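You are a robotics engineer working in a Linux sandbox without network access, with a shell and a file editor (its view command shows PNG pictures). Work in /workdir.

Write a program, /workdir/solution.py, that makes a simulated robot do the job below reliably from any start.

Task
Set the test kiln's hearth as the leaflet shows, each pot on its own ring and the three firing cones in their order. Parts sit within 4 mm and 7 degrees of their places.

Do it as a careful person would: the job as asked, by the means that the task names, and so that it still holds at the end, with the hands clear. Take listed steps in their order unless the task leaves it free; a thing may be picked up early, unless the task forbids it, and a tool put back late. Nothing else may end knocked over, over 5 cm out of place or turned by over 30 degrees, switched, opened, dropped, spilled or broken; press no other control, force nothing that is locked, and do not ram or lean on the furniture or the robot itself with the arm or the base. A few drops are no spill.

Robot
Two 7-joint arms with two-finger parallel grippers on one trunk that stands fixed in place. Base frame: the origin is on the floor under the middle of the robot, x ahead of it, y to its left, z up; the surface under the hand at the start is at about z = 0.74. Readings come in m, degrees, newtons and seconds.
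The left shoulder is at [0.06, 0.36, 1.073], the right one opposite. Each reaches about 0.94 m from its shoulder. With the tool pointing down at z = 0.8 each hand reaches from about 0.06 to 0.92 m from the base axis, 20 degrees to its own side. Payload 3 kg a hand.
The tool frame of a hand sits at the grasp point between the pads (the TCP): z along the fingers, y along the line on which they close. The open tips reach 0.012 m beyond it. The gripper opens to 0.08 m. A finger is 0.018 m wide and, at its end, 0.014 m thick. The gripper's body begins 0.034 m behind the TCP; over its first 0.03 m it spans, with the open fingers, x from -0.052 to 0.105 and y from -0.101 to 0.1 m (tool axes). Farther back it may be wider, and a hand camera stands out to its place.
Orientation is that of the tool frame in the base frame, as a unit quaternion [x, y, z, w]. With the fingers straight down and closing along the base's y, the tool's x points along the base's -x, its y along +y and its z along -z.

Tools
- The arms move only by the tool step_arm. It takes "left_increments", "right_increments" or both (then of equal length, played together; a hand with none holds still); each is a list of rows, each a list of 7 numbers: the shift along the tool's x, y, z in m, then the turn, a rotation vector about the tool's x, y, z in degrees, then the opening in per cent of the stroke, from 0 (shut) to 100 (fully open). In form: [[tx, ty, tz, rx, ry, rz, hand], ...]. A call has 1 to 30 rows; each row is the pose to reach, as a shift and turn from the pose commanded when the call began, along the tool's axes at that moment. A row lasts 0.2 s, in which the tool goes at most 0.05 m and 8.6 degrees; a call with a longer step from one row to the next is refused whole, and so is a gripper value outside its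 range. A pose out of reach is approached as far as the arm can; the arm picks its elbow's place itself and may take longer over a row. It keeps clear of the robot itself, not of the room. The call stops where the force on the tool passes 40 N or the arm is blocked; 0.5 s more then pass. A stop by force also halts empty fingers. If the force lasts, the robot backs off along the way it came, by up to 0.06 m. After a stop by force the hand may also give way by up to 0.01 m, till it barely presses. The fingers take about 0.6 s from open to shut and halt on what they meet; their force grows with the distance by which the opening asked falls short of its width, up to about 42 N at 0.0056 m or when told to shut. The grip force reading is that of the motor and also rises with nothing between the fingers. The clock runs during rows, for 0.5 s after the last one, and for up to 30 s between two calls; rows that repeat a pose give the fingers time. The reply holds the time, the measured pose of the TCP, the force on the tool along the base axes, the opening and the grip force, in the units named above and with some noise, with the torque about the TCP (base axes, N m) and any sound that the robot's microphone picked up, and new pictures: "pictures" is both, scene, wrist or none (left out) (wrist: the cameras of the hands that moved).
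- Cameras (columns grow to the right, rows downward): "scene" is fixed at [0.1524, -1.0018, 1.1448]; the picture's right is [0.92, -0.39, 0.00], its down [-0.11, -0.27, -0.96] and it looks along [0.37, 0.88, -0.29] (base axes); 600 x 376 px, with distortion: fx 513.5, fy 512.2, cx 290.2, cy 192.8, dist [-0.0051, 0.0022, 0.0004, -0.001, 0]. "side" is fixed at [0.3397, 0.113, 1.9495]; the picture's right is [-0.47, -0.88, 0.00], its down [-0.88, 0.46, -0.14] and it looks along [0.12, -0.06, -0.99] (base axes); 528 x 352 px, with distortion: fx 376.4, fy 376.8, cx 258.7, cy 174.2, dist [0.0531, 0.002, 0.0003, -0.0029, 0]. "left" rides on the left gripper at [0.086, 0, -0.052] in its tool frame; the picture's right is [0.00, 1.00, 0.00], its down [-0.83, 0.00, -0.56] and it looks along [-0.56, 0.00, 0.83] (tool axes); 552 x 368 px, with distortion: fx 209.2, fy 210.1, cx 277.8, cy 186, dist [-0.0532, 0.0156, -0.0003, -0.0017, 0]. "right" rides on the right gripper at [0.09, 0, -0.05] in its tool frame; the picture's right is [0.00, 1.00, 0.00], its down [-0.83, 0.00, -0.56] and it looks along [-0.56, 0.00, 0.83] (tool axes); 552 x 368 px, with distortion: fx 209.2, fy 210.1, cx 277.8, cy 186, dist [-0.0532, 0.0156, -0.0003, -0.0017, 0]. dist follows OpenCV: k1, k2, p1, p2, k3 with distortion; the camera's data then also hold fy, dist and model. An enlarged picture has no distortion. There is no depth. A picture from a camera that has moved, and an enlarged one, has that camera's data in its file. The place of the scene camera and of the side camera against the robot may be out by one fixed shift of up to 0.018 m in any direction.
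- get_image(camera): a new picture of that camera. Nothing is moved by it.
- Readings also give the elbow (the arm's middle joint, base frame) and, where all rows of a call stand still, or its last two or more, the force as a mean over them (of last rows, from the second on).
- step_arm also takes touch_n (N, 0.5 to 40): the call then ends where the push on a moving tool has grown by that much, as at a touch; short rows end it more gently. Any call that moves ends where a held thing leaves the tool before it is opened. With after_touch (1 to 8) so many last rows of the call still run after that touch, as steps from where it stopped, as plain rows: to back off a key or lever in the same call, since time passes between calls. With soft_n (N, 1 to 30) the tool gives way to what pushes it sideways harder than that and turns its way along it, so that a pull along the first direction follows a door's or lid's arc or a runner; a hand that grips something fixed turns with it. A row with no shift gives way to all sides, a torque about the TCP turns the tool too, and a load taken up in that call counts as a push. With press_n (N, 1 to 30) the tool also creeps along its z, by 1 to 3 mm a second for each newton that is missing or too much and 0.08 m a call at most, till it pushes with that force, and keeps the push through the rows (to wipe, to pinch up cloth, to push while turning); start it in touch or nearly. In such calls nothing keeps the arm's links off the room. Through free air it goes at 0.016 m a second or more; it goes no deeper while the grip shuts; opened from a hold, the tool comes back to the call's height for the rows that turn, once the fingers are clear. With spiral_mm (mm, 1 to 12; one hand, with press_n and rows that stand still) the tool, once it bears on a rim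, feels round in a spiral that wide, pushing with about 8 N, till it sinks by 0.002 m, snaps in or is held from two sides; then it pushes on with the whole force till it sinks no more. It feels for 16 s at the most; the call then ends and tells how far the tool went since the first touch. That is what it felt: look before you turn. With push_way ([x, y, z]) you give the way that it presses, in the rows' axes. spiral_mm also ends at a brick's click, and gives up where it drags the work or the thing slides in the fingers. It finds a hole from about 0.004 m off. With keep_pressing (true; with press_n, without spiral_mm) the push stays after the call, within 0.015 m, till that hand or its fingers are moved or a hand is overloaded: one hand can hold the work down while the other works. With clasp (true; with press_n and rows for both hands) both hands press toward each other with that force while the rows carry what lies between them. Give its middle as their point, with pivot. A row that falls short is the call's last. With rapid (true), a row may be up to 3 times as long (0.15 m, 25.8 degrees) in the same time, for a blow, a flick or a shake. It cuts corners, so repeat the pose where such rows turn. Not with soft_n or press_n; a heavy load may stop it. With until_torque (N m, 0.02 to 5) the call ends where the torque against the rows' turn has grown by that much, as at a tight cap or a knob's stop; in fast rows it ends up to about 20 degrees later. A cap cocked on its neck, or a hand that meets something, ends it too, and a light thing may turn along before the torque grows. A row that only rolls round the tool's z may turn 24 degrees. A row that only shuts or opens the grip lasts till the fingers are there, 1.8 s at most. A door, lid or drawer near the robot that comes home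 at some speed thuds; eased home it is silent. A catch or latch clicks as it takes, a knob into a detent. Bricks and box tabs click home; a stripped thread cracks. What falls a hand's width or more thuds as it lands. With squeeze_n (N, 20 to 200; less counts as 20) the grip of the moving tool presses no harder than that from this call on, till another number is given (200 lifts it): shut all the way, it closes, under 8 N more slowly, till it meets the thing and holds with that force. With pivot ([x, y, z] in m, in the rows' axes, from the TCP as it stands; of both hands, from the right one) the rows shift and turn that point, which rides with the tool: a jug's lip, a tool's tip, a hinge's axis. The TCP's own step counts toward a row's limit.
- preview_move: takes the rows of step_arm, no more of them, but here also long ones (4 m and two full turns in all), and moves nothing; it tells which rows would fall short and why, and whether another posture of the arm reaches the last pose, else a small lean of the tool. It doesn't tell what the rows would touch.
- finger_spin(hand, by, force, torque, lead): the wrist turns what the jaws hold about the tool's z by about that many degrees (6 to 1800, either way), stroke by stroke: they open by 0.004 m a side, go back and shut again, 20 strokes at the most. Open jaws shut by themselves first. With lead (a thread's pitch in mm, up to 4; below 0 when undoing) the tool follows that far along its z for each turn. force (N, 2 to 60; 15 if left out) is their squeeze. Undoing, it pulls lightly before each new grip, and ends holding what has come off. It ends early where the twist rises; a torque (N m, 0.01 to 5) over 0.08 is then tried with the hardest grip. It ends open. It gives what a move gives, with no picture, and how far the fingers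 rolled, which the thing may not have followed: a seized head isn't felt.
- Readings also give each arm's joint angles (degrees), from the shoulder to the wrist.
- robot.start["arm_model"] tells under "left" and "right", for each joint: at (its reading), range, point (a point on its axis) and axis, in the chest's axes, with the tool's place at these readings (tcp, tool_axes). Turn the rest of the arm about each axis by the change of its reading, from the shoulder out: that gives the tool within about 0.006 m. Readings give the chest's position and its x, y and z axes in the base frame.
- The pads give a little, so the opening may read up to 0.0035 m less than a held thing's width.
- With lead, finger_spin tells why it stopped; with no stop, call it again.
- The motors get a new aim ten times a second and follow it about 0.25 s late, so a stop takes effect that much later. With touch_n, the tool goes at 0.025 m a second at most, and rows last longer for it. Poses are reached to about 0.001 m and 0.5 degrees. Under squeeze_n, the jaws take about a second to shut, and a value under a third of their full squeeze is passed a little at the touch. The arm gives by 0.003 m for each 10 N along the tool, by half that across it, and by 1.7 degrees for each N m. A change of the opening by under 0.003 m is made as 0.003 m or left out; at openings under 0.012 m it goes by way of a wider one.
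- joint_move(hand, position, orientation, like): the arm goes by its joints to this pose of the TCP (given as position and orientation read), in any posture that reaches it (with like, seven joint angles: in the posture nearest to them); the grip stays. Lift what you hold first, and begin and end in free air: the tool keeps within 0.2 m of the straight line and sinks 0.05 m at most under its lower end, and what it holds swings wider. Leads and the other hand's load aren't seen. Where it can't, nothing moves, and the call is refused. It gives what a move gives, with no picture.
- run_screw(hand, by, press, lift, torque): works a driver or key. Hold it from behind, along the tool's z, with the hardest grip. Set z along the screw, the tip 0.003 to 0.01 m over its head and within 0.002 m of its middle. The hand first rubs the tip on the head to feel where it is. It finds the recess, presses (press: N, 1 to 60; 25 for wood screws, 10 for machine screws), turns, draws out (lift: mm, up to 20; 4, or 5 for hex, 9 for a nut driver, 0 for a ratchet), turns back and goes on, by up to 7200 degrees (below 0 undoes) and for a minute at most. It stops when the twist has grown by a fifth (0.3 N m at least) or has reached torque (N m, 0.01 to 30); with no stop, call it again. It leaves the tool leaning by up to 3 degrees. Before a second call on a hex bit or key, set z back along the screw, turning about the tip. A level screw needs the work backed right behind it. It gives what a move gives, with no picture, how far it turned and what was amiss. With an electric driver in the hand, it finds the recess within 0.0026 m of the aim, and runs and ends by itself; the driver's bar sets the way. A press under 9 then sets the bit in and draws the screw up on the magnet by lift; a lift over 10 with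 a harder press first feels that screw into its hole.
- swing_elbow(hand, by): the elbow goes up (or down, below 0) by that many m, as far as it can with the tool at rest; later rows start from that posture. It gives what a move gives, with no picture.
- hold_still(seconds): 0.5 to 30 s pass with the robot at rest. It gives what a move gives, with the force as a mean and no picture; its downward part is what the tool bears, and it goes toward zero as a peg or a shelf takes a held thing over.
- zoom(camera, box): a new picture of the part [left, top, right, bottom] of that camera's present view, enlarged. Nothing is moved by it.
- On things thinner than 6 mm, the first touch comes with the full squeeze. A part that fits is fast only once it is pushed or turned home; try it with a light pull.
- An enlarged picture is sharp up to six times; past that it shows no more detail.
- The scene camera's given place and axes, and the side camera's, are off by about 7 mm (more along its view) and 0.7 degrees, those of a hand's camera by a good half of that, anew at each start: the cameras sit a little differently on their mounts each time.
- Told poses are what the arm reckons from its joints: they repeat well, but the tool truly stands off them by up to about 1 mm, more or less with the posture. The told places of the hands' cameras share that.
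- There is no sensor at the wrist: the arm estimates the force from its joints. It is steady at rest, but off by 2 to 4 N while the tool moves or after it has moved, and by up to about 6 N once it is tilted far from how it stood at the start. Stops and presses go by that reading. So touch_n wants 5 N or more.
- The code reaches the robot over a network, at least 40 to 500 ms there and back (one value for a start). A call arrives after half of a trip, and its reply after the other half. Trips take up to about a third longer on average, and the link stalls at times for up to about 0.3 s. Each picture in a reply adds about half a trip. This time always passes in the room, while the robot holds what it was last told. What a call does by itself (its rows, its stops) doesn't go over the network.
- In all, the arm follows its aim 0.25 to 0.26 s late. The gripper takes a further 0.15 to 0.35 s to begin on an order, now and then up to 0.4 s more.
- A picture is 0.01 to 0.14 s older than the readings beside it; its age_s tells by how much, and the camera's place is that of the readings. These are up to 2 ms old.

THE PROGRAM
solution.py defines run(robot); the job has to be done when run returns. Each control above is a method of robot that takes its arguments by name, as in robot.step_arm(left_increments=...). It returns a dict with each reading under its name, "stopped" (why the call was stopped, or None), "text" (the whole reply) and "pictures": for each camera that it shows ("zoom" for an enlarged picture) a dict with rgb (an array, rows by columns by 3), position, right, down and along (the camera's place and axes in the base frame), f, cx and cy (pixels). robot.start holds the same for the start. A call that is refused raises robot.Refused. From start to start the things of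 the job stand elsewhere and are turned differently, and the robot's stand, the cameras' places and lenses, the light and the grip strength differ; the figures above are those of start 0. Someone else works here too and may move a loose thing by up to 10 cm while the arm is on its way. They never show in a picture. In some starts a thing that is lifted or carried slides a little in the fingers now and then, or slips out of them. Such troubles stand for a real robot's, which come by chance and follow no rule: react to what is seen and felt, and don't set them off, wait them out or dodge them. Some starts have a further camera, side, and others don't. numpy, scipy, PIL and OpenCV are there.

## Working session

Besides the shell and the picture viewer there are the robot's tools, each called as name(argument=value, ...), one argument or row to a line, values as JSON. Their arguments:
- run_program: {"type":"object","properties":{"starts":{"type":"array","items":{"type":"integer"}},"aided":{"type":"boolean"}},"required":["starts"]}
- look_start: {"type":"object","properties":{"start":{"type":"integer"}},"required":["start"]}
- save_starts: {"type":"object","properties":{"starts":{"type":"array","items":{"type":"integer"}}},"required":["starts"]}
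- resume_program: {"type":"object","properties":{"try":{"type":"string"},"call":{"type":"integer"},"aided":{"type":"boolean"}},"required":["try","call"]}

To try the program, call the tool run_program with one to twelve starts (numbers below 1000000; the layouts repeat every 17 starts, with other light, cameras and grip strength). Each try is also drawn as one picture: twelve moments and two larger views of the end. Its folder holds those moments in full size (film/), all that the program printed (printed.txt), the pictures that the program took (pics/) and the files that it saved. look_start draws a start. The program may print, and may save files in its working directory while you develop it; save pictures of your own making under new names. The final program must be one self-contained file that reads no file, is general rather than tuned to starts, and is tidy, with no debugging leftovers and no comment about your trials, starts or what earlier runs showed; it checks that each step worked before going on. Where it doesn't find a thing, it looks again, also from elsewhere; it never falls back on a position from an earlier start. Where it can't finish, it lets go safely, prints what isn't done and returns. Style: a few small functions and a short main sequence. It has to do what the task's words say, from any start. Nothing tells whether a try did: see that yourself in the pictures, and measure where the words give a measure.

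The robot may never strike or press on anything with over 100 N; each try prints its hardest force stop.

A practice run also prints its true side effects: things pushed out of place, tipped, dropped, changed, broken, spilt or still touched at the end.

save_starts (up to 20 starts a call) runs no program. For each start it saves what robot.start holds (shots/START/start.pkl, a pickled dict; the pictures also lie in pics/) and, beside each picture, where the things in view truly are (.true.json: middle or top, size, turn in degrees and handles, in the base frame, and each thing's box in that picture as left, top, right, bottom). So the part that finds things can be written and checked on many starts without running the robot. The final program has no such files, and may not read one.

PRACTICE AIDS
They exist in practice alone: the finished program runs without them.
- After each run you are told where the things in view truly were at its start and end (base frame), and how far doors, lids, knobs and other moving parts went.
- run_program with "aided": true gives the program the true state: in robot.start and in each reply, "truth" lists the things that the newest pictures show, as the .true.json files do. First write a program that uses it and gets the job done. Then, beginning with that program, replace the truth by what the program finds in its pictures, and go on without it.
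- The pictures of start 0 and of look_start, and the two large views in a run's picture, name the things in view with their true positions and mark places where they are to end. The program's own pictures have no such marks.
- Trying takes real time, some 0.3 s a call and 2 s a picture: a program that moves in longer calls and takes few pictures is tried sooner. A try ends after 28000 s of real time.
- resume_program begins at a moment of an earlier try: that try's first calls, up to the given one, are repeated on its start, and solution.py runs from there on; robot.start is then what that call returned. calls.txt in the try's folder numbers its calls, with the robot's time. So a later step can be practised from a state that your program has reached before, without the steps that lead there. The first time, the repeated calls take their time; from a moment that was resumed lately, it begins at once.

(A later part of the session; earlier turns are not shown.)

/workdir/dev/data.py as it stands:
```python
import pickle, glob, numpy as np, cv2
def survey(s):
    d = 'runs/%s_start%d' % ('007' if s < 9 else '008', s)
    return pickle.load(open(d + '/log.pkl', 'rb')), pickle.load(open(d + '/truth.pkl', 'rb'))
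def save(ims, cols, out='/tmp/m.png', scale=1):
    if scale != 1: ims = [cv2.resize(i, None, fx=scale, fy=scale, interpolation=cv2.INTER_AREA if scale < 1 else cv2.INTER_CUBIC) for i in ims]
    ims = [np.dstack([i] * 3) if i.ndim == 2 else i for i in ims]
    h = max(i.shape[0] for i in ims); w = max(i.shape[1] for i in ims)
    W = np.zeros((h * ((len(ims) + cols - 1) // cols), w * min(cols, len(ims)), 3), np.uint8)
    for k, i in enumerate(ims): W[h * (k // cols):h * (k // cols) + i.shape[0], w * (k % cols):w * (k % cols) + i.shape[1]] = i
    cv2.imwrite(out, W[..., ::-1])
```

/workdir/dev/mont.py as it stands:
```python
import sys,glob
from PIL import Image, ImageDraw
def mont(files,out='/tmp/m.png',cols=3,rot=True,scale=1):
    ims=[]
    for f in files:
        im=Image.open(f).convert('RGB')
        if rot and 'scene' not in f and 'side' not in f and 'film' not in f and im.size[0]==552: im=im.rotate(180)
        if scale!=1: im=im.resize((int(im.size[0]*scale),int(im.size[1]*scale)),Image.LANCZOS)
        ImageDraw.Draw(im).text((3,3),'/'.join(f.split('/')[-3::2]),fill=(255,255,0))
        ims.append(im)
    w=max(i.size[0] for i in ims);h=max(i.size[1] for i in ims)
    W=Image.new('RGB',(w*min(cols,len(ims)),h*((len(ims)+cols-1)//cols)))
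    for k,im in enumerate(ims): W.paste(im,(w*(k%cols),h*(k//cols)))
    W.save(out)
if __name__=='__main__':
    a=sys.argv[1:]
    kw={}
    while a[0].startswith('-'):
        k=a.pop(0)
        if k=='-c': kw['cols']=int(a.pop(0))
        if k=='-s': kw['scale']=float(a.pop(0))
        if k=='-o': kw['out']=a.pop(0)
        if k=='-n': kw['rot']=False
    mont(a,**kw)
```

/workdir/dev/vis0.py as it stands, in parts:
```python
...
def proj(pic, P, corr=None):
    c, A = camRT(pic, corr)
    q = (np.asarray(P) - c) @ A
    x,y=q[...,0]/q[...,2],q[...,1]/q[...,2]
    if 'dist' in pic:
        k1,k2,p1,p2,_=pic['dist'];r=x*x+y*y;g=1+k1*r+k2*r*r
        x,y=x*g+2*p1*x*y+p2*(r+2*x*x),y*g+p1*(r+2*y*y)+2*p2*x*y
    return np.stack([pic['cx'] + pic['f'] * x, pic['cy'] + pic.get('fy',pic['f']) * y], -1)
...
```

View /tmp/m.png

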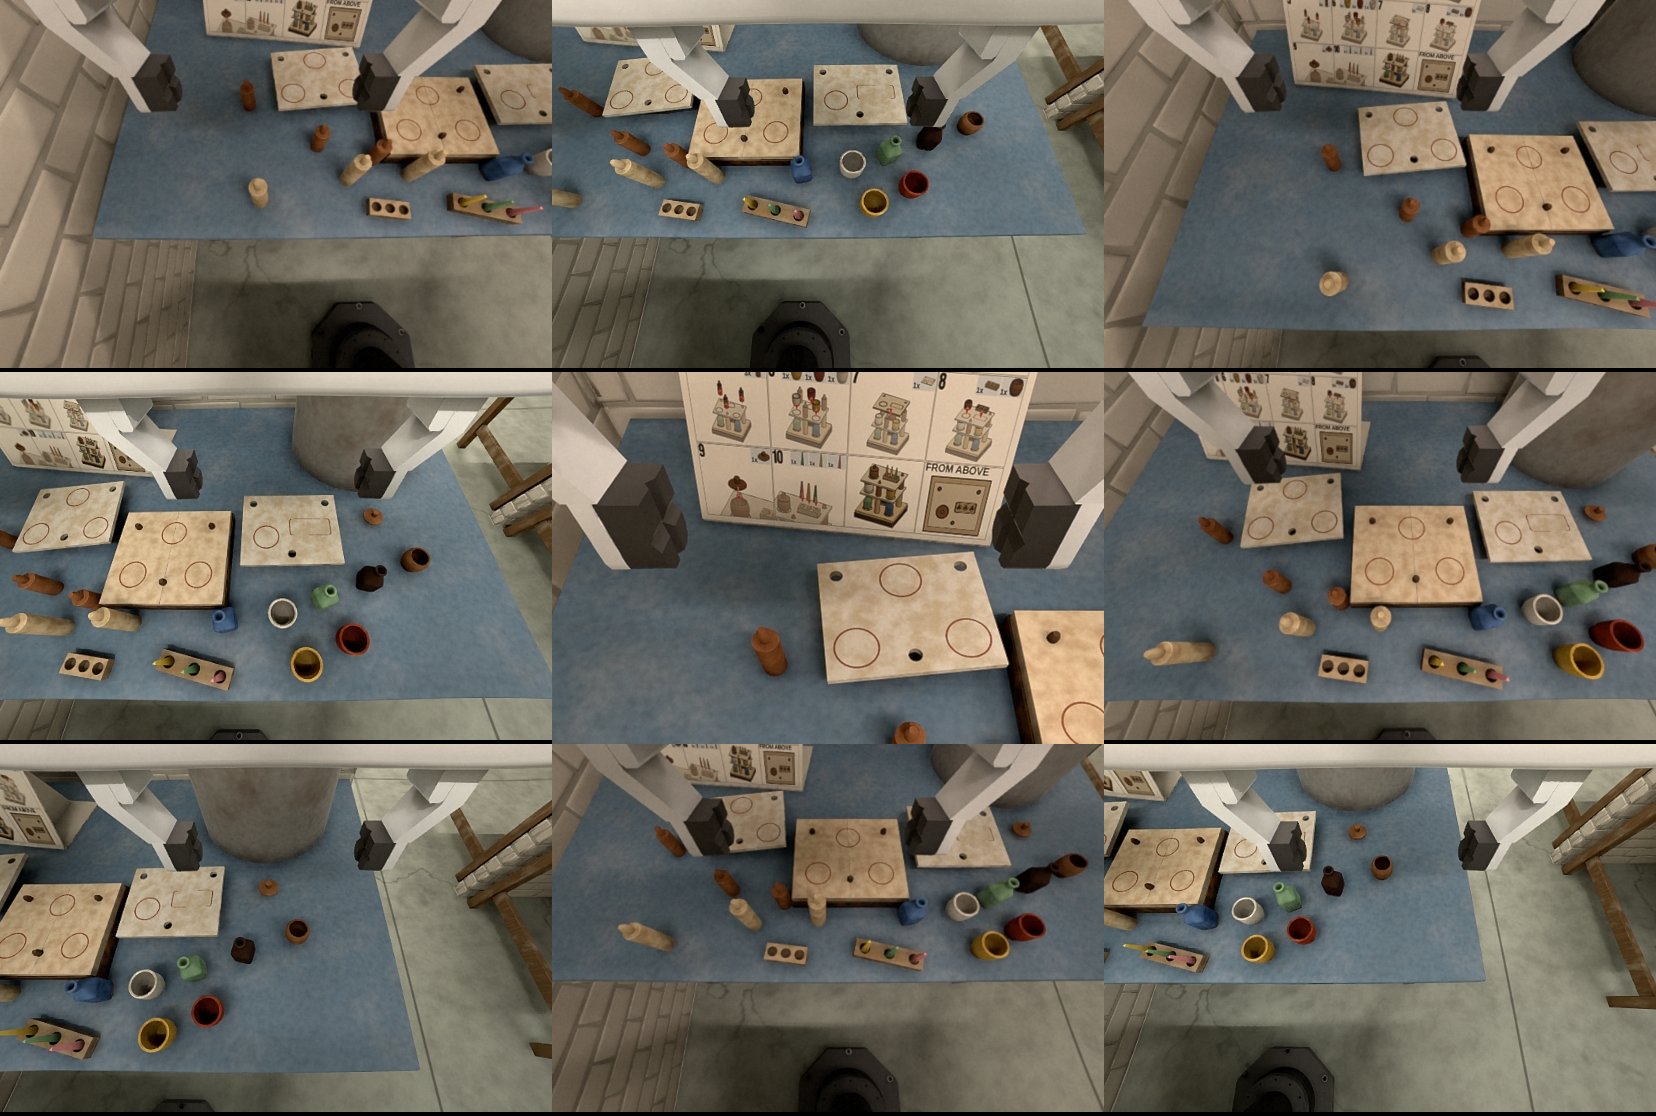

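```bash
cd /workdir; cat > dev/col0.py <<'EOF'
import sys; sys.path.insert(0,'dev')
from data import *; from vis0 import *
np.set_printoptions(suppress=True,precision=2,linewidth=170)
import collections
S=collections.defaultdict(list)
for s in range(17):
    L,T=survey(s); L=[l for l in L if l['tag']=='survey']
    for h in ('left','right'):
        V=[l for l in L if l['hand']==h]; tabs=[]; per=collections.defaultdict(list)
        for l in V:
            pic=l['pic']; g=np.log(cv2.GaussianBlur(pic['rgb'].astype(np.float32),(0,0),0.8)+6)
            t=top(dict(pic,rgb=g),0.4,0.8,-0.5,0.5,0.74,0.005).reshape(-1,3); t=t[t.sum(1)>1]
            b=t[:,2]-t[:,0]; tab=np.median(t[b>np.percentile(b,50)],0); tabs.append(np.exp(tab)-6)
            for o in T:
                p=np.array(o['centre'])
                if 'shelf' in o['name']: p=p+[0.0,0.0,0.004]
                u,v=proj(pic,p).round().astype(int)
                if 10<u<540 and 10<v<240: per[o['name']].append(g[v,u]-tab)
        for k,v in per.items(): S[k].append(np.median(v,0))
        print(s,h[0],np.round(np.array(tabs)).astype(int).tolist(), 'f',round(pic['f']), np.round(l['pose'][1].T@(np.array(pic['position'])-l['pose'][0]),3), np.round(l['pose'][1].T@np.array(pic['along']),2))
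for k,v in S.items():
    v=np.array(v); f=np.c_[v[:,0]-v[:,1],v[:,1]-v[:,2],v.mean(1)]
    print(k.ljust(24),np.median(f,0),np.percentile(f,5,axis=0),np.percentile(f,95,axis=0),len(v))
EOF
python3 dev/col0.py
```

```text
0 l [[77, 94, 105], [79, 97, 108], [75, 92, 103], [73, 90, 101]] f 209 [ 0.09  0.   -0.05] [-0.56 -0.    0.83]
0 r [[89, 100, 108], [88, 100, 108], [85, 97, 106], [80, 91, 98]] f 209 [ 0.09  0.   -0.05] [-0.56 -0.    0.83]
1 l [[80, 93, 101], [72, 84, 93], [76, 88, 97], [75, 88, 96]] f 209 [ 0.09  0.   -0.05] [-0.56  0.    0.83]
1 r [[84, 96, 105], [87, 99, 109], [84, 97, 107], [88, 100, 109]] f 209 [ 0.09 -0.   -0.05] [-0.56  0.    0.83]
2 l [[56, 69, 79], [52, 64, 74], [58, 71, 81], [62, 76, 87]] f 209 [ 0.09  0.   -0.05] [-0.56  0.    0.83]
2 r [[92, 115, 132], [75, 94, 108], [77, 97, 110], [80, 100, 114]] f 209 [ 0.09 -0.   -0.05] [-0.56  0.    0.83]
3 l [[90, 107, 117], [100, 118, 130], [93, 110, 121], [91, 109, 120]] f 209 [ 0.09  0.   -0.05] [-0.56 -0.    0.83]
3 r [[90, 105, 113], [87, 102, 109], [98, 114, 122], [100, 115, 123]] f 209 [ 0.09  0.   -0.05] [-0.56 -0.    0.83]
4 l [[71, 89, 102], [67, 85, 97], [67, 85, 98], [70, 88, 102]] f 209 [ 0.09  0.   -0.05] [-0.56  0.    0.83]
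4 r [[74, 91, 103], [72, 89, 102], [75, 93, 106], [68, 84, 96]] f 209 [ 0.09 -0.   -0.05] [-0.56  0.    0.83]
5 l [[98, 120, 137], [94, 114, 131], [86, 106, 121], [91, 111, 127]] f 209 [ 0.09 -0.   -0.05] [-0.56 -0.    0.83]
5 r [[91, 109, 125], [86, 104, 119], [89, 106, 121], [88, 104, 118]] f 209 [ 0.09  0.   -0.05] [-0.56 -0.    0.83]
6 l [[85, 100, 104], [87, 103, 107], [97, 114, 119], [89, 104, 108]] f 209 [ 0.09 -0.   -0.05] [-0.56 -0.    0.83]
6 r [[80, 97, 104], [94, 113, 122], [95, 113, 121], [92, 108, 115]] f 209 [ 0.09  0.   -0.05] [-0.56 -0.    0.83]
7 l [[81, 90, 95], [82, 91, 96], [83, 91, 96], [76, 83, 87]] f 209 [ 0.09  0.   -0.05] [-0.56 -0.    0.83]
7 r [[86, 99, 105], [92, 106, 112], [83, 95, 101], [94, 107, 112]] f 209 [ 0.09 -0.   -0.05] [-0.56  0.    0.83]
8 l [[77, 92, 102], [78, 93, 103], [82, 98, 108], [77, 91, 101]] f 209 [ 0.09  0.   -0.05] [-0.56 -0.    0.83]
8 r [[72, 88, 97], [83, 102, 112], [80, 97, 106], [75, 91, 100]] f 209 [ 0.09  0.   -0.05] [-0.56 -0.    0.83]
9 l [[73, 87, 94], [71, 85, 91], [66, 80, 85], [72, 86, 93]] f 209 [ 0.09  0.   -0.05] [-0.56  0.    0.83]
9 r [[69, 79, 85], [58, 67, 71], [61, 70, 75], [74, 85, 91]] f 209 [ 0.09 -0.   -0.05] [-0.56  0.    0.83]
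10 l [[81, 95, 103], [90, 106, 115], [85, 100, 109], [79, 95, 104]] f 209 [ 0.09  0.   -0.05] [-0.56 -0.    0.83]
10 r [[81, 97, 108], [85, 102, 113], [84, 102, 114], [81, 99, 111]] f 209 [ 0.09  0.   -0.05] [-0.56 -0.    0.83]
11 l [[72, 85, 95], [72, 85, 96], [70, 84, 94], [80, 94, 105]] f 209 [ 0.09  0.   -0.05] [-0.56 -0.    0.83]
11 r [[68, 82, 92], [72, 87, 97], [71, 83, 91], [80, 93, 99]] f 209 [ 0.09 -0.   -0.05] [-0.56 -0.    0.83]
12 l [[94, 110, 119], [93, 109, 117], [85, 100, 107], [90, 106, 114]] f 209 [ 0.09  0.   -0.05] [-0.56 -0.    0.83]
12 r [[101, 122, 135], [103, 124, 137], [111, 132, 146], [120, 141, 152]] f 209 [ 0.09  0.   -0.05] [-0.56 -0.    0.83]
13 l [[80, 96, 105], [71, 85, 93], [75, 89, 96], [67, 81, 88]] f 209 [ 0.09 -0.   -0.05] [-0.56 -0.    0.83]
13 r [[82, 93, 100], [83, 95, 101], [77, 88, 93], [83, 93, 96]] f 209 [ 0.09 -0.   -0.05] [-0.56  0.    0.83]
14 l [[99, 120, 134], [104, 125, 140], [96, 117, 130], [101, 122, 137]] f 209 [ 0.09 -0.   -0.05] [-0.56 -0.    0.83]
14 r [[81, 103, 119], [75, 95, 110], [80, 100, 115], [79, 99, 113]] f 209 [ 0.09  0.   -0.05] [-0.56 -0.    0.83]
15 l [[92, 104, 111], [81, 91, 98], [77, 88, 95], [83, 94, 102]] f 209 [ 0.09  0.   -0.05] [-0.56 -0.    0.83]
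15 r [[78, 93, 103], [74, 88, 97], [77, 91, 101], [76, 90, 100]] f 209 [ 0.09  0.   -0.05] [-0.56 -0.    0.83]
16 l [[95, 114, 123], [103, 123, 132], [84, 101, 109], [90, 108, 116]] f 209 [ 0.09  0.   -0.05] [-0.56  0.    0.83]
16 r [[81, 96, 102], [73, 86, 91], [80, 94, 99], [89, 104, 108]] f 209 [ 0.09  0.   -0.05] [-0.56  0.    0.83]
tall kiln prop           [0.31 0.4  0.16] [ 0.29  0.37 -0.05] [0.34 0.45 0.27] 34
three-ring kiln shelf    [0.23 0.22 0.6 ] [0.21 0.2  0.43] [0.24 0.24 0.66] 32
short kiln prop          [ 0.62  0.63 -0.36] [ 0.56  0.55 -0.78] [ 0.67  0.8  -0.2 ] 34
green bud bottle         [-0.06  0.38 -0.  ] [-0.09  0.35 -0.15] [-0.04  0.42  0.14] 26
blue bud bottle          [-0.16 -0.22 -0.26] [-0.21 -0.26 -0.4 ] [-0.12 -0.17 -0.08] 28
top kiln shelf           [0.25 0.23 0.48] [0.22 0.2  0.35] [0.29 0.25 0.66] 32
red sake cup             [ 1.33  0.49 -1.75] [ 0.83  0.1  -2.47] [ 1.57  0.82 -0.7 ] 32
yellow sake cup          [ 0.46  1.25 -0.96] [ 0.38  0.84 -1.83] [ 0.78  1.51 -0.01] 29
brown salt jar           [ 0.72  0.65 -1.38] [ 0.54  0.43 -2.16] [ 1.01  0.82 -0.41] 27
black bud bottle         [ 0.68  0.49 -1.49] [ 0.55  0.35 -1.77] [ 0.81  0.55 -1.16] 23
white sake cup           [ 0.22  0.22 -0.09] [ 0.2   0.19 -0.87] [0.24 0.32 0.22] 28
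salt jar lid             [ 0.57  0.6  -0.46] [ 0.31  0.33 -1.57] [ 0.93  1.18 -0.1 ] 29
```

save_starts(
  starts=[17,34,51,20,1003,4242],
)

```text
shots/17: start.pkl, pics/000_scene.true.json, pics/000_right.true.json, pics/000_left.true.json, pics/000_side.true.json
shots/34: start.pkl, pics/000_scene.true.json, pics/000_right.true.json, pics/000_left.true.json, pics/000_side.true.json
shots/51: start.pkl, pics/000_scene.true.json, pics/000_right.true.json, pics/000_left.true.json, pics/000_side.true.json
shots/20: start.pkl, pics/000_scene.true.json, pics/000_right.true.json, pics/000_left.true.json, pics/000_side.true.json
shots/1003: start.pkl, pics/000_scene.true.json, pics/000_right.true.json, pics/000_left.true.json, pics/000_side.true.json
shots/4242: start.pkl, pics/000_scene.true.json, pics/000_right.true.json, pics/000_left.true.json, pics/000_side.true.json
```

```bash
cd /workdir; python3 dev/mont.py -n -c 3 shots/17/pics/000_scene.png shots/34/pics/000_scene.png shots/51/pics/000_scene.png shots/20/pics/000_scene.png shots/1003/pics/000_scene.png shots/4242/pics/000_scene.png; python3 - <<'EOF'
import pickle,json,numpy as np
for s in (0,17,34,51,3,20,1003,4242):
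    st=pickle.load(open(f'shots/{s}/start.pkl','rb'))
    t=json.load(open(f'shots/{s}/pics/000_scene.true.json'))['things']
    print(s,s%17,st['left_position'],st['right_position'],st['chest position'],[(x['centre'],x['yaw']) for x in t if 'shelf' in x['name']],t[0]['centre'])
print(st['arm_model']['left'])
print(st.keys())
EOF
```

```text
0 0 [0.6146, 0.3159, 1.0261] [0.6074, -0.1376, 1.0789] [0.0001, -0.0, 1.073] [([0.577, 0.236, 0.779], -87.0), ([0.62, -0.265, 0.779], -90.0)] [0.464, 0.43, 0.793]
17 0 [0.499, 0.2686, 1.0707] [0.5804, -0.1816, 0.9991] [-0.0001, 0.0001, 1.073] [([0.577, 0.235, 0.779], -87.0), ([0.62, -0.265, 0.779], -90.0)] [0.464, 0.43, 0.793]
34 0 [0.563, 0.2521, 1.0317] [0.5527, -0.1388, 1.0869] [-0.0, 0.0001, 1.0731] [([0.577, 0.236, 0.779], -87.0), ([0.62, -0.265, 0.779], -90.0)] [0.464, 0.43, 0.793]
51 0 [0.5994, 0.3515, 1.0313] [0.5155, -0.1841, 1.0847] [0.0, -0.0001, 1.0731] [([0.577, 0.235, 0.779], -87.0), ([0.62, -0.265, 0.779], -90.0)] [0.464, 0.43, 0.793]
3 3 [0.4512, 0.285, 1.0535] [0.6109, -0.147, 1.0482] [-0.0003, 0.0, 1.0731] [([0.843, 0.318, 0.779], -96.0), ([0.77, -0.164, 0.779], -90.0)] [0.514, 0.369, 0.793]
20 3 [0.4924, 0.3584, 1.0104] [0.6495, -0.2224, 1.0296] [-0.0001, 0.0001, 1.073] [([0.843, 0.318, 0.779], -96.0), ([0.77, -0.164, 0.779], -90.0)] [0.514, 0.369, 0.793]
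1003 0 [0.5924, 0.2988, 1.0417] [0.5244, -0.1204, 0.9997] [-0.0, -0.0, 1.0729] [([0.577, 0.235, 0.779], -87.0), ([0.62, -0.265, 0.779], -90.0)] [0.464, 0.43, 0.793]
4242 9 [0.5601, 0.1175, 1.0981] [0.468, -0.3179, 1.0601] [-0.0001, -0.0001, 1.073] [([0.712, 0.27, 0.779], -72.0), ([0.673, -0.258, 0.779], -93.0)] [0.762, 0.086, 0.793]
{'at': [21.4, 0.28, 4.48, 114.1, -0.03, 65.62, 25.92], 'range': [[-164.0, 164.0], [-99.0, 99.0], [-164.0, 164.0], [6.0, 174.0], [-164.0, 164.0], [-33.0, 179.0], [-209.0, 119.0]], 'point': [[0.06, 0.36, 0.0], [0.06, 0.36, 0.0], [0.0614, 0.3594, 0.316], [0.1357, 0.3234, 0.3156], [0.4809, 0.1558, 0.2322], [0.4809, 0.1558, 0.2322], [0.5601, 0.1174, 0.1252]], 'axis': [[0.0, 0.0, -1.0], [0.3649, 0.931, 0.0], [-0.0045, 0.0018, -1.0], [0.4366, 0.8997, -0.0004], [-0.8194, 0.3978, 0.4128], [0.4368, 0.8996, 0.0001], [0.0, -0.0001, 1.0]], 'slides': [False, False, False, False, False, False, False], 'tcp': [0.5601, 0.1174, 0.0252], 'tool_axes': [[-1.0, -0.0004, 0.0], [-0.0004, 1.0, 0.0001], [0.0, 0.0001, -1.0]]}
dict_keys(['stopped', 'text', 't', 'left_position', 'left_orientation', 'left_force', 'left_moment', 'left_opening', 'left_finger_force', 'left_joint angles', 'left_elbow', 'right_position', 'right_orientation', 'right_force', 'right_moment', 'right_opening', 'right_finger_force', 'right_joint angles', 'right_elbow', 'chest position', 'chest axes', 'pictures', 'arm_model'])
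```

View /tmp/m.png

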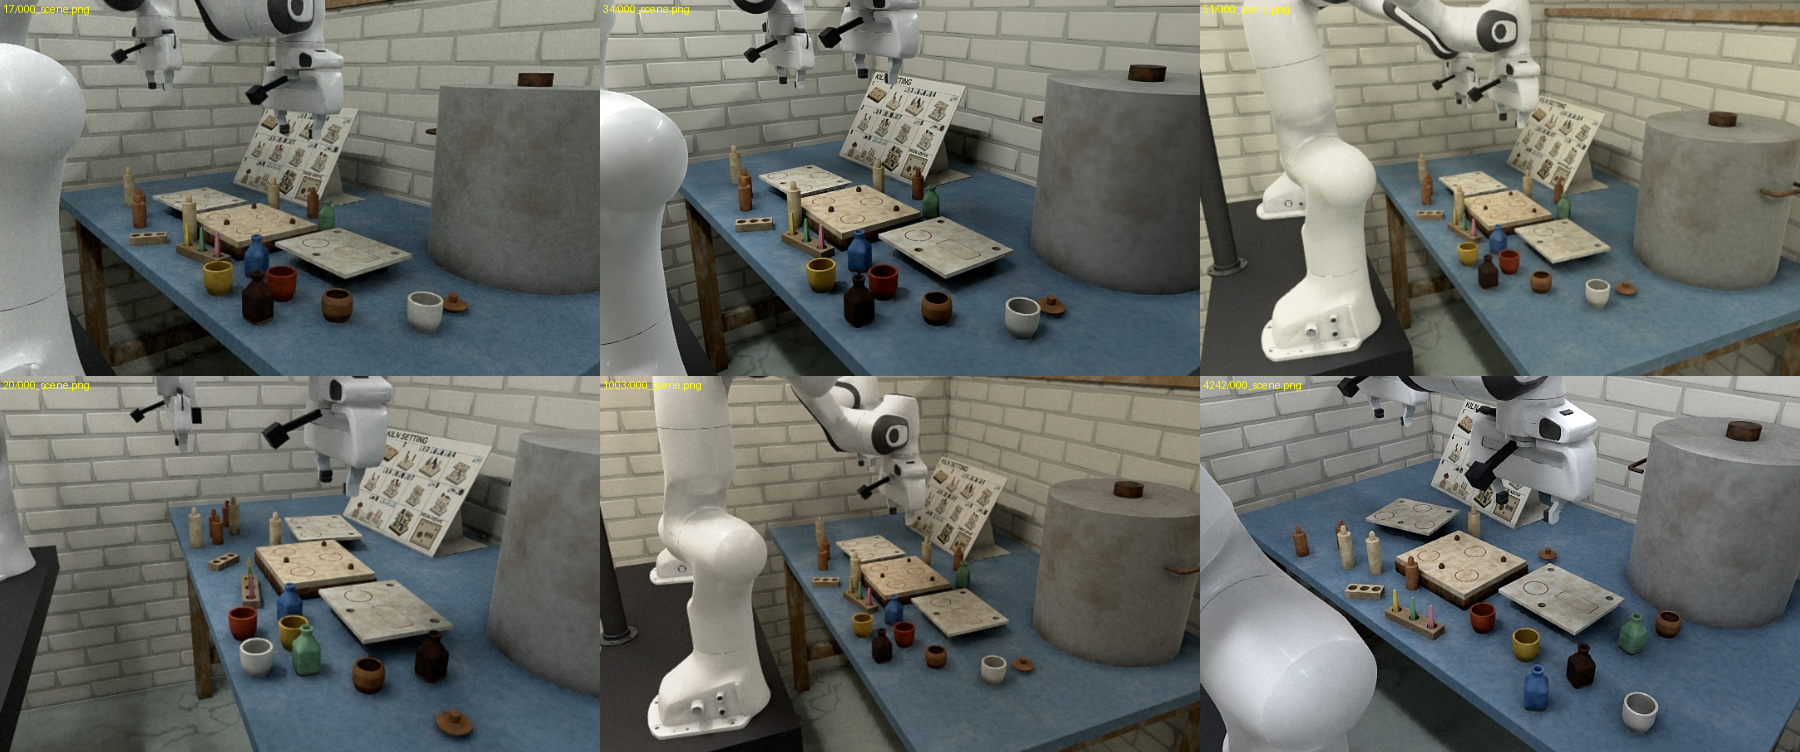

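```bash
cd /workdir; mkdir -p src; cat > src/a_model.py <<'EOF'
"""Sets the test kiln's hearth: props, pots, shelves, cone holder and cones, in the leaflet's order."""
import copy
import itertools
from dataclasses import dataclass, field

import cv2
import numpy as np
from scipy.ndimage import gaussian_filter1d
from scipy.optimize import least_squares
from scipy.spatial.transform import Rotation

MM = 0.001
BENCH = 0.74
UP = np.array([0.0, 0.0, 1.0])


def turn(axis, degrees):
    return Rotation.from_euler(axis, degrees, degrees=True).as_matrix()


def spin(vector):
    return Rotation.from_rotvec(vector).as_matrix()


def wrap(angle, period=360):
    return (angle + period / 2) % period - period / 2


def compass(count):
    angles = np.arange(count) * 2 * np.pi / count
    return np.c_[np.cos(angles), np.sin(angles)]


def oblong(half_x, half_y):
    return np.array([(half_x, half_y), (-half_x, half_y), (-half_x, -half_y), (half_x, -half_y)], float)


def circle(x, y, radius):
    return (x, y) + radius * compass(32)


def border(x, y, half_x, half_y):
    corners = (x, y) + oblong(half_x, half_y)
    return np.concatenate([np.linspace(a, b, 12, endpoint=False) for a, b in zip(corners, np.roll(corners, -1, 0))])


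# ---------------------------------------------------------------- the parts

@dataclass
class Shape:
    """A stack of cross-sections (height, scale of the corners, rounding radius), in mm."""
    sections: list
    corners: np.ndarray = field(default_factory=lambda: np.zeros((1, 2)))
    period: int = 0                                # the turn after which it looks the same; 0 if round
    rims: list = field(default_factory=list)       # edges on its top face
    lines: list = field(default_factory=list)      # lines painted on its top face

    def __post_init__(self):
        ways = compass(48)
        outermost = self.corners[np.argmax(ways @ self.corners.T, 1)]
        self.loops = MM * np.array([np.c_[scale * outermost + radius * ways, np.full(len(ways), z)]
                                    for z, scale, radius in self.sections])
        self.height = self.loops[-1, 0, 2]
        self.radius = np.linalg.norm(self.loops[..., :2], axis=2).max()

    def section(self, z):
        levels = self.loops[:, 0, 2]
        k = np.clip(np.searchsorted(levels, z), 1, len(levels) - 1)
        share = np.clip((z - levels[k - 1]) / (levels[k] - levels[k - 1]), 0, 1)
        return (1 - share) * self.loops[k - 1, :, :2] + share * self.loops[k, :, :2]


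def prop_shape(body):
    return Shape([(0, 0, 15), (body, 0, 15), (body, 0, 6.5), (body + 14, 0, 6.5), (body + 19, 0, 4)])


def slab(half_x, half_y, height, period, rims=(), lines=()):
    return Shape([(0, 1, 0), (height, 1, 0)], oblong(half_x, half_y), period, list(rims), list(lines))


PINS = [(60, 78), (60, -78), (-60, 0)]
BACK_RING, LEFT_RING, RIGHT_RING = RINGS = [(46, 0), (-44, 64), (-44, -64)]
JAR_RING, HOLDER_FRAME = (-22, 50), (0, -40)
CONE_HOLES = [(0, 26), (0, 0), (0, -26)]
RACK_HOLES = [(0, 46.8), (0, 0), (0, -46.8)]
CONE_FOOT = 5 * MM

RING_LINES = [circle(*ring, 25.2) for ring in RINGS]
SHELF_RIMS = [circle(*pin, 8) for pin in PINS] + [border(0, 0, 82, 100)]
HEARTH = slab(100, 114, 40, 360, lines=RING_LINES)
MIDDLE_SHELF = slab(82, 100, 8, 360, SHELF_RIMS, RING_LINES)
TOP_SHELF = slab(82, 100, 8, 360, SHELF_RIMS, [circle(*JAR_RING, 25.2), border(*HOLDER_FRAME, 19.45, 41.4)])
HOLDER = slab(16, 39, 18, 180, [circle(*hole, 9.64) for hole in CONE_HOLES] + [border(0, 0, 16, 39)])
RACK = slab(17, 65, 18, 180, [circle(*hole, 10.2) for hole in RACK_HOLES] + [border(0, 0, 17, 65)])
TALL_PROP, SHORT_PROP = prop_shape(88), prop_shape(60)
BOTTLE = Shape([(0, 12.5, 6), (42, 12.5, 6), (64, 0, 8.3), (70, 0, 8.3), (75, 0, 10.3), (76, 0, 10.3)], oblong(1, 1), 90)
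CUP = Shape([(0, 0, 18), (10, 0, 22), (22, 0, 24), (46, 0, 24.7)], rims=[circle(0, 0, 24.7), circle(0, 0, 20.7)])
JAR = Shape([(0, 0, 18.5), (12, 0, 23.8), (28, 0, 23.8), (38, 0, 20)], rims=[circle(0, 0, 17)])
LID = Shape([(0, 0, 15), (7, 0, 15), (7, 0, 22.8), (11, 0, 22.8), (13, 0, 7.2), (26, 0, 7.2)])
CONE = Shape([(0, 9, 0), (60, 3.4, 0)], compass(3), 120)

# Log colour against the bench's blue: (red - green, green - blue, brightness), then the spread of each.
COLOURS = {
    'bench': ((0.00, 0.00, -0.1), (0.05, 0.06, 0.45)),
    'pale': ((0.22, 0.22, 0.2), (0.05, 0.06, 0.55)),
    'tan': ((0.30, 0.39, 0.2), (0.06, 0.08, 0.50)),
    'brown': ((0.58, 0.56, -0.5), (0.12, 0.13, 0.45)),
    'black': ((0.45, 0.32, -1.2), (0.15, 0.13, 0.30)),
    'green': ((-0.06, 0.35, -0.1), (0.09, 0.11, 0.50)),
    'blue': ((-0.16, -0.21, -0.3), (0.07, 0.08, 0.45)),
    'red': ((0.95, 0.42, -0.7), (0.20, 0.16, 0.50)),
    'yellow': ((0.40, 1.00, -0.3), (0.12, 0.22, 0.55)),
    'pink': ((0.55, 0.12, 0.0), (0.12, 0.10, 0.50)),
}


@dataclass(eq=False)
class Thing:
    name: str
    shape: Shape
    colour: str
    at: np.ndarray = None                          # the middle of its underside
    axes: np.ndarray = field(default_factory=lambda: np.eye(3))

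    @property
    def yaw(self):
        return np.degrees(np.arctan2(self.axes[1, 0], self.axes[0, 0]))

    def world(self, points):
        return self.at + points @ self.axes.T

    def spot(self, xy, z=None):
        """A point given in mm on its top face (or at the height z), in the base frame."""
        return self.world(np.array([xy[0] * MM, xy[1] * MM, self.shape.height if z is None else z]))

    def moved(self, at, axes=None):
        return Thing(self.name, self.shape, self.colour, np.array(at), self.axes if axes is None else axes)


EOF
cat > src/b_vision.py <<'EOF'
# ---------------------------------------------------------------- seeing

class View:
    """A hand camera's picture. mount is that camera's correction (shift, turn), shared by all its views."""

    def __init__(self, picture, mount, hand_parts):
        self.picture, self.mount, self.hand_parts = picture, mount, hand_parts
        u, _, v = np.linalg.svd(np.array([picture['right'], picture['down'], picture['along']], float).T)
        self.told_axes = u @ v
        self.rgb = cv2.GaussianBlur(picture['rgb'].astype(np.float32), (0, 0), 0.7)
        self.likeness = {}

    @property
    def eye(self):
        return self.picture['position'] + self.told_axes @ self.mount[:3]

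    def project(self, points):
        local = (points - self.eye) @ (self.told_axes @ spin(self.mount[3:]))
        x, y = (np.clip(local[..., k] / np.maximum(local[..., 2], 1e-3), -4, 4) for k in (0, 1))
        k1, k2, p1, p2, _ = self.picture.get('dist', [0] * 5)
        r = np.minimum(x * x + y * y, 3)
        gain = 1 + k1 * r + k2 * r * r
        x, y = x * gain + 2 * p1 * x * y + p2 * (r + 2 * x * x), y * gain + p1 * (r + 2 * y * y) + 2 * p2 * x * y
        f = self.picture['f']
        return np.stack([self.picture['cx'] + f * x, self.picture['cy'] + self.picture.get('fy', f) * y], -1)

    def scale(self, point):
        """Pixels per metre at that point."""
        return self.picture['f'] / max((point - self.eye) @ self.told_axes[:, 2], 0.02)

    def clear(self, things=()):
        """1 where neither the hand nor one of these things is in the way."""
        mask = np.ones(self.rgb.shape[:2], np.float32)
        for solid in self.hand_parts + [thing.world(pair) for thing in things for pair in frusta(thing.shape)]:
            cv2.fillConvexPoly(mask, cv2.convexHull(self.project(solid).round().astype(np.int32)), 0)
        return cv2.erode(mask, np.ones((3, 3)))

    def like(self, colour):
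        """How likely each pixel is to have that colour."""
        if not self.likeness:
            r, g, b = np.log(self.rgb + 12).transpose(2, 0, 1)
            tone = np.dstack([r - g, g - b, (r + g + b) / 3])
            blueness = -tone[..., 0] - tone[..., 1]
            bench = np.abs(blueness - np.percentile(blueness, 92)) < 0.05
            tone -= np.median(tone[bench], 0)
            odds = {name: np.exp(-0.5 * (((tone - mean) / spread) ** 2).sum(2)) for name, (mean, spread) in COLOURS.items()}
            total = sum(odds.values()) + 1e-3
            self.likeness = {name: (value / total).astype(np.float32) for name, value in odds.items()}
            self.likeness['warm'] = self.likeness['pale'] + self.likeness['tan']
            line = cv2.morphologyEx(g, cv2.MORPH_BLACKHAT, np.ones((7, 7)))
            self.likeness['line'] = np.clip(line / 0.15, 0, 1)
            self.tone = tone
        return self.likeness[colour]


def frusta(shape):
    return [np.r_[low, high] for low, high in zip(shape.loops, shape.loops[1:])]


def sample(image, pixels):
    return cv2.remap(image, pixels.astype(np.float32), None, cv2.INTER_LINEAR)


def plan_view(views, masks, colour, grid, z):
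    """The views laid over each other on the plane at height z: the colour's summed likeness and the number of views."""
    points = np.dstack([grid, np.full(grid.shape[:2], z)])
    total = sum(sample(np.dstack([view.like(colour) * mask, mask]), view.project(points)) for view, mask in zip(views, masks))
    return total[..., 0], total[..., 1]


def stencils(thing, z, yaw, cell):
    """Patterns (colour, sign, cells) that the thing leaves in the plan view at its own height z."""
    shape = thing.shape
    half = int((shape.radius + 0.012) / cell)

    def drawn(loops, width):
        cells = np.zeros((2 * half + 1,) * 2, np.float32)
        for loop in loops:
            corners = [(16 * (half + (loop @ turn('z', yaw)[:2, :2].T)[:, ::-1] / cell)).round().astype(np.int32)]
            cv2.polylines(cells, corners, True, 1, width, shift=4) if width else cv2.fillPoly(cells, corners, 1, shift=4)
        return cells
    inside = drawn([shape.section(z)], 0)
    around = cv2.dilate(inside, cv2.getStructuringElement(cv2.MORPH_ELLIPSE, (int(0.016 / cell) | 1,) * 2)) - inside
    if shape in (HOLDER, RACK):
        holes = drawn([MM * rim for rim in shape.rims[:3]], 0)
        return [(thing.colour, 1, inside - holes), (thing.colour, -0.5, around), (thing.colour, -0.5, holes)]
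    patterns = [(thing.colour, 1, inside), (thing.colour, -0.7, around)]
    if shape.lines:
        patterns += [('line', 2, drawn([MM * line for line in shape.lines], 2)), ('line', -2, inside)]
    return patterns


def search(thing, views, centre, span, known=(), cell=0.003):
    """Moves the thing to where, within span of centre, it best explains the views' colours. Returns the score."""
    shape = thing.shape
    margin = int((shape.radius + 0.012) / cell)
    xs, ys = (centre[k] + cell * np.arange(-n, n + 1) for k, n in enumerate((np.array(span) / cell).astype(int) + margin))
    grid = np.stack(np.meshgrid(xs, ys, indexing='ij'), -1)
    masks = [view.clear(known) for view in views]
    levels = [shape.height] if shape.period >= 180 else shape.height * np.array([0.08, 0.3, 0.5, 0.72, 0.94])
    colours = [thing.colour] + ['line'] * bool(shape.lines)
    plans = {(colour, z): plan_view(views, masks, colour, grid, centre[2] + z) for colour in colours for z in levels}
    best = -np.inf
    for yaw in {360: range(-45, 46, 3), 180: range(-90, 90, 6), 90: range(0, 90, 15)}.get(shape.period, [0]):
        score = 0
        for z in levels:
            for colour, sign, cells in stencils(thing, z, yaw, cell):
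                likeness, seen = (cv2.matchTemplate(layer, cells / cells.sum(), cv2.TM_CCORR) for layer in plans[colour, z])
                score = score + sign * likeness / (seen + 0.15) / len(levels)
        places = grid[margin:-margin, margin:-margin]
        for other in known:
            score[gaps(np.dstack([places, np.full(score.shape, centre[2] + 0.003)]), other) < 0.008] = -1
        if score.max() > best:
            best = score.max()
            thing.at, thing.axes = np.r_[places[np.unravel_index(score.argmax(), score.shape)], centre[2]], turn('z', yaw)
    return best


def gaps(points, thing):
    """How far each point is from the thing and from the space under it."""
    local = (points - thing.at) @ thing.axes
    corner = np.abs(thing.shape.loops[..., :2]).max((0, 1))
    if thing.shape.period >= 180:
        aside = np.linalg.norm(np.maximum(np.abs(local[..., :2]) - corner, 0), axis=-1)
    else:
        aside = np.maximum(np.linalg.norm(local[..., :2], axis=-1) - thing.shape.radius, 0)
    return np.hypot(aside, np.maximum(local[..., 2] - thing.shape.height, 0))


def outline(thing, view):
    """Points of the thing (in its own frame) that lie on its silhouette, with the picture's normals there."""
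    solids = frusta(thing.shape)
    step = min(view.scale(thing.at) * 0.002 * (1 + 20 * thing.shape.radius), 25)
    hulls, points, normals, owners = [], [], [], []
    for k, solid in enumerate(solids):
        pixels = view.project(thing.world(solid)).astype(np.float32)
        order = cv2.convexHull(pixels, returnPoints=False)[:, 0]
        order = np.r_[order, order[0]]
        hulls.append(pixels[order])
        sides = np.diff(hulls[-1], axis=0)
        run = np.r_[0, np.cumsum(np.linalg.norm(sides, axis=1))]
        stops = np.arange(step / 2, run[-1], step)
        side = sides[np.searchsorted(run, stops) - 1]
        points.append(np.stack([np.interp(stops, run, solid[order, axis]) for axis in range(3)], 1))
        normals.append(np.c_[side[:, 1], -side[:, 0]] / np.linalg.norm(side, axis=1)[:, None])
        owners += [k] * len(stops)
    points, normals = np.concatenate(points), np.concatenate(normals)
    pixels = view.project(thing.world(points)) + 0.5 * normals
    shown = [all(k == owner or cv2.pointPolygonTest(hull, tuple(pixel), False) < 0 for k, hull in enumerate(hulls))
             for pixel, owner in zip(pixels, owners)]
    return points[shown], normals[shown]


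def features(thing, view):
    """Silhouette, rims and painted lines: points in the thing's frame, normals in the picture, and which are lines."""
    shape = thing.shape
    found = [] if shape.period >= 180 else [(*outline(thing, view), False)]
    for loops, painted in ((shape.rims, False), (shape.lines, True)):
        for loop in loops:
            points = np.c_[MM * loop, np.full(len(loop), shape.height)]
            pixels = view.project(thing.world(points))
            along = np.roll(pixels, -1, 0) - np.roll(pixels, 1, 0)
            found.append((points, np.c_[along[:, 1], -along[:, 0]] / (np.linalg.norm(along, axis=1)[:, None] + 1e-9), painted))
    return (np.concatenate([f[0] for f in found]), np.concatenate([f[1] for f in found]),
            np.concatenate([np.full(len(f[0]), f[2]) for f in found]))


class Trace:
    """How strongly the picture shows an edge or a line at each offset across each of a thing's features."""

    def __init__(self, thing, view, mask, reach):
        points, normals, painted = features(thing, view)
        pixels = view.project(thing.world(points))
        seen = sample(mask, pixels[None])[0] > 0.99
        self.view, self.points, self.normals, self.pixels = view, points[seen], normals[seen], pixels[seen]
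        self.scale = view.scale(thing.world(points.mean(0)))
        self.offsets = np.arange(-1, 1.001, 1 / 40) * (reach + 4 / self.scale)
        self.strength = np.zeros((seen.sum(), len(self.offsets)))
        if seen.any():
            colours = sample(view.rgb, self.pixels[:, None] + self.scale * self.offsets[:, None] * self.normals[:, None])
            pitch = self.offsets[1] - self.offsets[0]
            blur = max(0.8 / self.scale, reach / 12)
            slope = gaussian_filter1d(colours, blur / pitch, axis=1, order=1) * blur / pitch
            grey = slope.mean(2, keepdims=True)
            edge = np.linalg.norm(grey + 2.5 * (slope - grey), axis=2)
            blur = max(blur, 0.0007) / pitch
            line = gaussian_filter1d(colours[..., 1], blur, axis=1) - gaussian_filter1d(colours[..., 1], 2.5 * blur, axis=1)
            contrast = np.where(painted[seen, None], np.maximum(-line, 0), edge) / (colours.mean((1, 2))[:, None] + 30)
            self.strength = contrast / (contrast + 0.05)

    def shifts(self, thing):
        """How far each feature has moved across itself, in metres, if the thing is there."""
        return ((self.view.project(thing.world(self.points)) - self.pixels) * self.normals).sum(1) / self.scale

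    def score(self, shifts):
        index = np.rint((shifts - self.offsets[0]) / (self.offsets[1] - self.offsets[0])).astype(int)
        return self.strength[np.arange(len(self.points)), np.clip(index, 0, len(self.offsets) - 1)].sum(-1)

    def peaks(self):
        """The offset of the strongest near edge of each feature, and its strength."""
        rows = np.arange(len(self.points))
        crest = (self.strength > np.roll(self.strength, 1, 1)) & (self.strength >= np.roll(self.strength, -1, 1))
        merit = (self.strength * crest * np.exp(-2 * (self.offsets / self.offsets[-1]) ** 2))[:, 1:-1]
        k = merit.argmax(1) + 1
        before, top, after = (self.strength[rows, k + j] for j in (-1, 0, 1))
        between = np.clip(0.5 * (before - after) / np.minimum(before - 2 * top + after, -1e-9), -1, 1)
        return self.offsets[k] + between * (self.offsets[1] - self.offsets[0]), top * crest[rows, k]


def nudged(thing, twist, frame):
    """The thing after a small shift and turn, given in the frame (origin, axes)."""
    origin, axes = frame
    rotation = spin(axes @ twist[3:])
    return thing.moved(origin + axes @ twist[:3] + rotation @ (thing.at - origin), rotation @ thing.axes)


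def fit(thing, views, play, known=(), frame=None):
    """Lays the thing's edges on those in the views. play bounds the shift (mm) and turn (degrees) about the
    frame's axes. Returns the share of its features that were found."""
    frame = frame or (thing.at, np.eye(3))
    play = np.r_[MM * np.array(play[:3], float), np.radians(play[3:])]
    masks = [view.clear([other for other in known if hides(other, thing, view)]) for view in views]
    draws = np.random.default_rng(0).uniform(-1, 1, (3000, 6))
    state, share = np.zeros(6), 0
    for width in (1, 0.3, 0.1, 0, 0, 0):
        here = nudged(thing, state * play, frame)
        reach = max(1.2 * width * (play[:3].max() + play[3:].max() * thing.shape.radius), 0.001)
        traces = [trace for trace in (Trace(here, view, mask, reach) for view, mask in zip(views, masks)) if len(trace.points)]
        if sum(len(trace.points) for trace in traces) < 12:
            return 0
        slopes = [np.array([trace.shifts(nudged(thing, (state + 0.01 * unit) * play, frame)) for unit in np.eye(6)]) / 0.01
                  for trace in traces]
        if width:
            tries = width * draws
            scores = sum(trace.score(tries @ slope) for trace, slope in zip(traces, slopes))
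            state = state + tries[np.argmax(scores * (1 - 0.03 * ((state + tries) ** 2 * (play > 0)).sum(1)))]
            continue
        offsets, strength = (np.concatenate(part) for part in zip(*(trace.peaks() for trace in traces)))
        noise = np.concatenate([np.full(len(trace.points), 0.0002 + 0.3 / trace.scale) for trace in traces])
        slope, step = np.concatenate(slopes, 1).T / noise[:, None], np.zeros(6)
        for _ in range(5):
            misfit = offsets / noise - slope @ step
            weights = strength / (1 + misfit ** 2)
            step = np.linalg.solve(slope.T * weights @ slope + 4 * np.eye(6), slope.T * weights @ (offsets / noise) - 4 * state)
        state, share = state + step, np.mean((np.abs(misfit) < 2) & (strength > 0.2))
    here = nudged(thing, state * play, frame)
    thing.at, thing.axes = here.at, here.axes
    return share


def hides(other, thing, view):
    """Whether the other thing may stand between the camera and the thing."""
    nearer = np.linalg.norm((other.at - view.eye)[:2]) < np.linalg.norm((thing.at - view.eye)[:2]) + 0.02
    return other.at[2] > thing.at[2] + thing.shape.height - 0.015 or (
        nearer and other.at[2] + other.shape.height > thing.at[2] + 0.02)


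EOF
cat > dev/load.py <<'EOF'
import sys, glob, pickle
sys.path.insert(0, '/workdir/dev')
from data import *
for _f in sorted(glob.glob('/workdir/src/[a-y]_*.py')):
    exec(compile(open(_f).read(), _f, 'exec'), globals())
np.set_printoptions(suppress=True, precision=4, linewidth=170)
def box_(x0,x1,y0,y1,z0,z1): return np.array(list(itertools.product((x0,x1),(y0,y1),(z0,z1))))*MM
def hand_solids(w):
    h=w/2/MM; out=[]
    for s in (1,-1):
        out.append(np.r_[box_(-12,12,s*(h-3),s*(h+16),-8,15),box_(-14,14,s*h,s*(h+29),-36,-30)])
    out.append(box_(-36,36,-104,104,-40,-31))
    return out
def views_of(L,mounts,tag=None,w=0.08):
    return [View(l['pic'],mounts[l['hand']],[l['pose'][0]+s@l['pose'][1].T for s in hand_solids(l.get('opening',w))]) for l in L if tag is None or l['tag']==tag]
def draw(view,things,mask=False,scale=1):
    im=view.picture['rgb'].copy()
    if mask: im=(im*(0.6+0.4*view.clear()[...,None])).astype(np.uint8)
    if scale!=1: im=cv2.resize(im,None,fx=scale,fy=scale,interpolation=cv2.INTER_CUBIC)
    for t in things:
        p,n,_=features(t,view)
        for u in (view.project(t.world(p))+0.5)*scale-0.5:
            if abs(u).max()<5000: cv2.circle(im,(int(u[0]*16),int(u[1]*16)),10,(0,255,255),-1,cv2.LINE_AA,4)
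    return im[::-1,::-1]
EOF
cat > dev/t1.py <<'EOF'
from load import *
import time
for s in range(17):
    L,T=survey(s); M={'left':np.zeros(6),'right':np.zeros(6)}
    out=[]
    for h in M:
        V=views_of([l for l in L if l['hand']==h],M,'survey')
        H=Thing('hearth',HEARTH,'warm'); t=time.time()
        sc=search(H,V,(0.68,0,BENCH),(0.22,0.25),cell=0.004)
        out.append((round(float(sc),2),H.at[:2],round(H.yaw)))
    print(s,out,round(time.time()-t,1))
EOF
python3 dev/t1.py
```

```text
0 [(1.33, array([0.584, 0.   ]), 0), (1.36, array([0.576, 0.   ]), 0)] 0.4
1 [(1.16, array([0.584, 0.048]), 0), (1.34, array([0.584, 0.048]), 0)] 0.3
2 [(1.33, array([ 0.632, -0.048]), 0), (1.42, array([ 0.632, -0.056]), 0)] 0.3
3 [(1.29, array([0.744, 0.104]), 0), (1.01, array([0.74 , 0.108]), 0)] 0.3
4 [(1.26, array([0.632, 0.004]), 0), (1.38, array([ 0.636, -0.004]), 0)] 0.3
5 [(1.23, array([ 0.636, -0.06 ]), 0), (1.33, array([ 0.632, -0.056]), 0)] 0.3
6 [(1.33, array([ 0.78 , -0.004]), 0), (1.16, array([ 0.776, -0.004]), 0)] 0.4
7 [(1.18, array([0.74 , 0.052]), 0), (1.39, array([0.728, 0.044]), 0)] 0.4
8 [(1.3, array([0.736, 0.008]), 0), (1.32, array([ 0.728, -0.004]), 0)] 0.4
9 [(1.41, array([0.636, 0.004]), 0), (1.38, array([ 0.628, -0.004]), 0)] 0.4
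10 [(1.35, array([0.592, 0.048]), 0), (1.28, array([0.588, 0.052]), 0)] 0.3
11 [(1.29, array([ 0.732, -0.056]), 0), (1.41, array([ 0.724, -0.052]), 0)] 0.3
12 [(1.33, array([0.684, 0.   ]), 0), (1.03, array([0.68 , 0.008]), 0)] 0.4
13 [(1.3, array([ 0.684, -0.108]), 0), (1.41, array([ 0.68, -0.1 ]), 0)] 0.3
14 [(1.27, array([ 0.684, -0.044]), 0), (1.35, array([ 0.684, -0.052]), 0)] 0.3
15 [(1.38, array([0.632, 0.   ]), 0), (1.43, array([0.632, 0.   ]), 0)] 0.4
16 [(1.34, array([ 0.64 , -0.052]), 0), (1.25, array([ 0.632, -0.052]), 0)] 0.3
```

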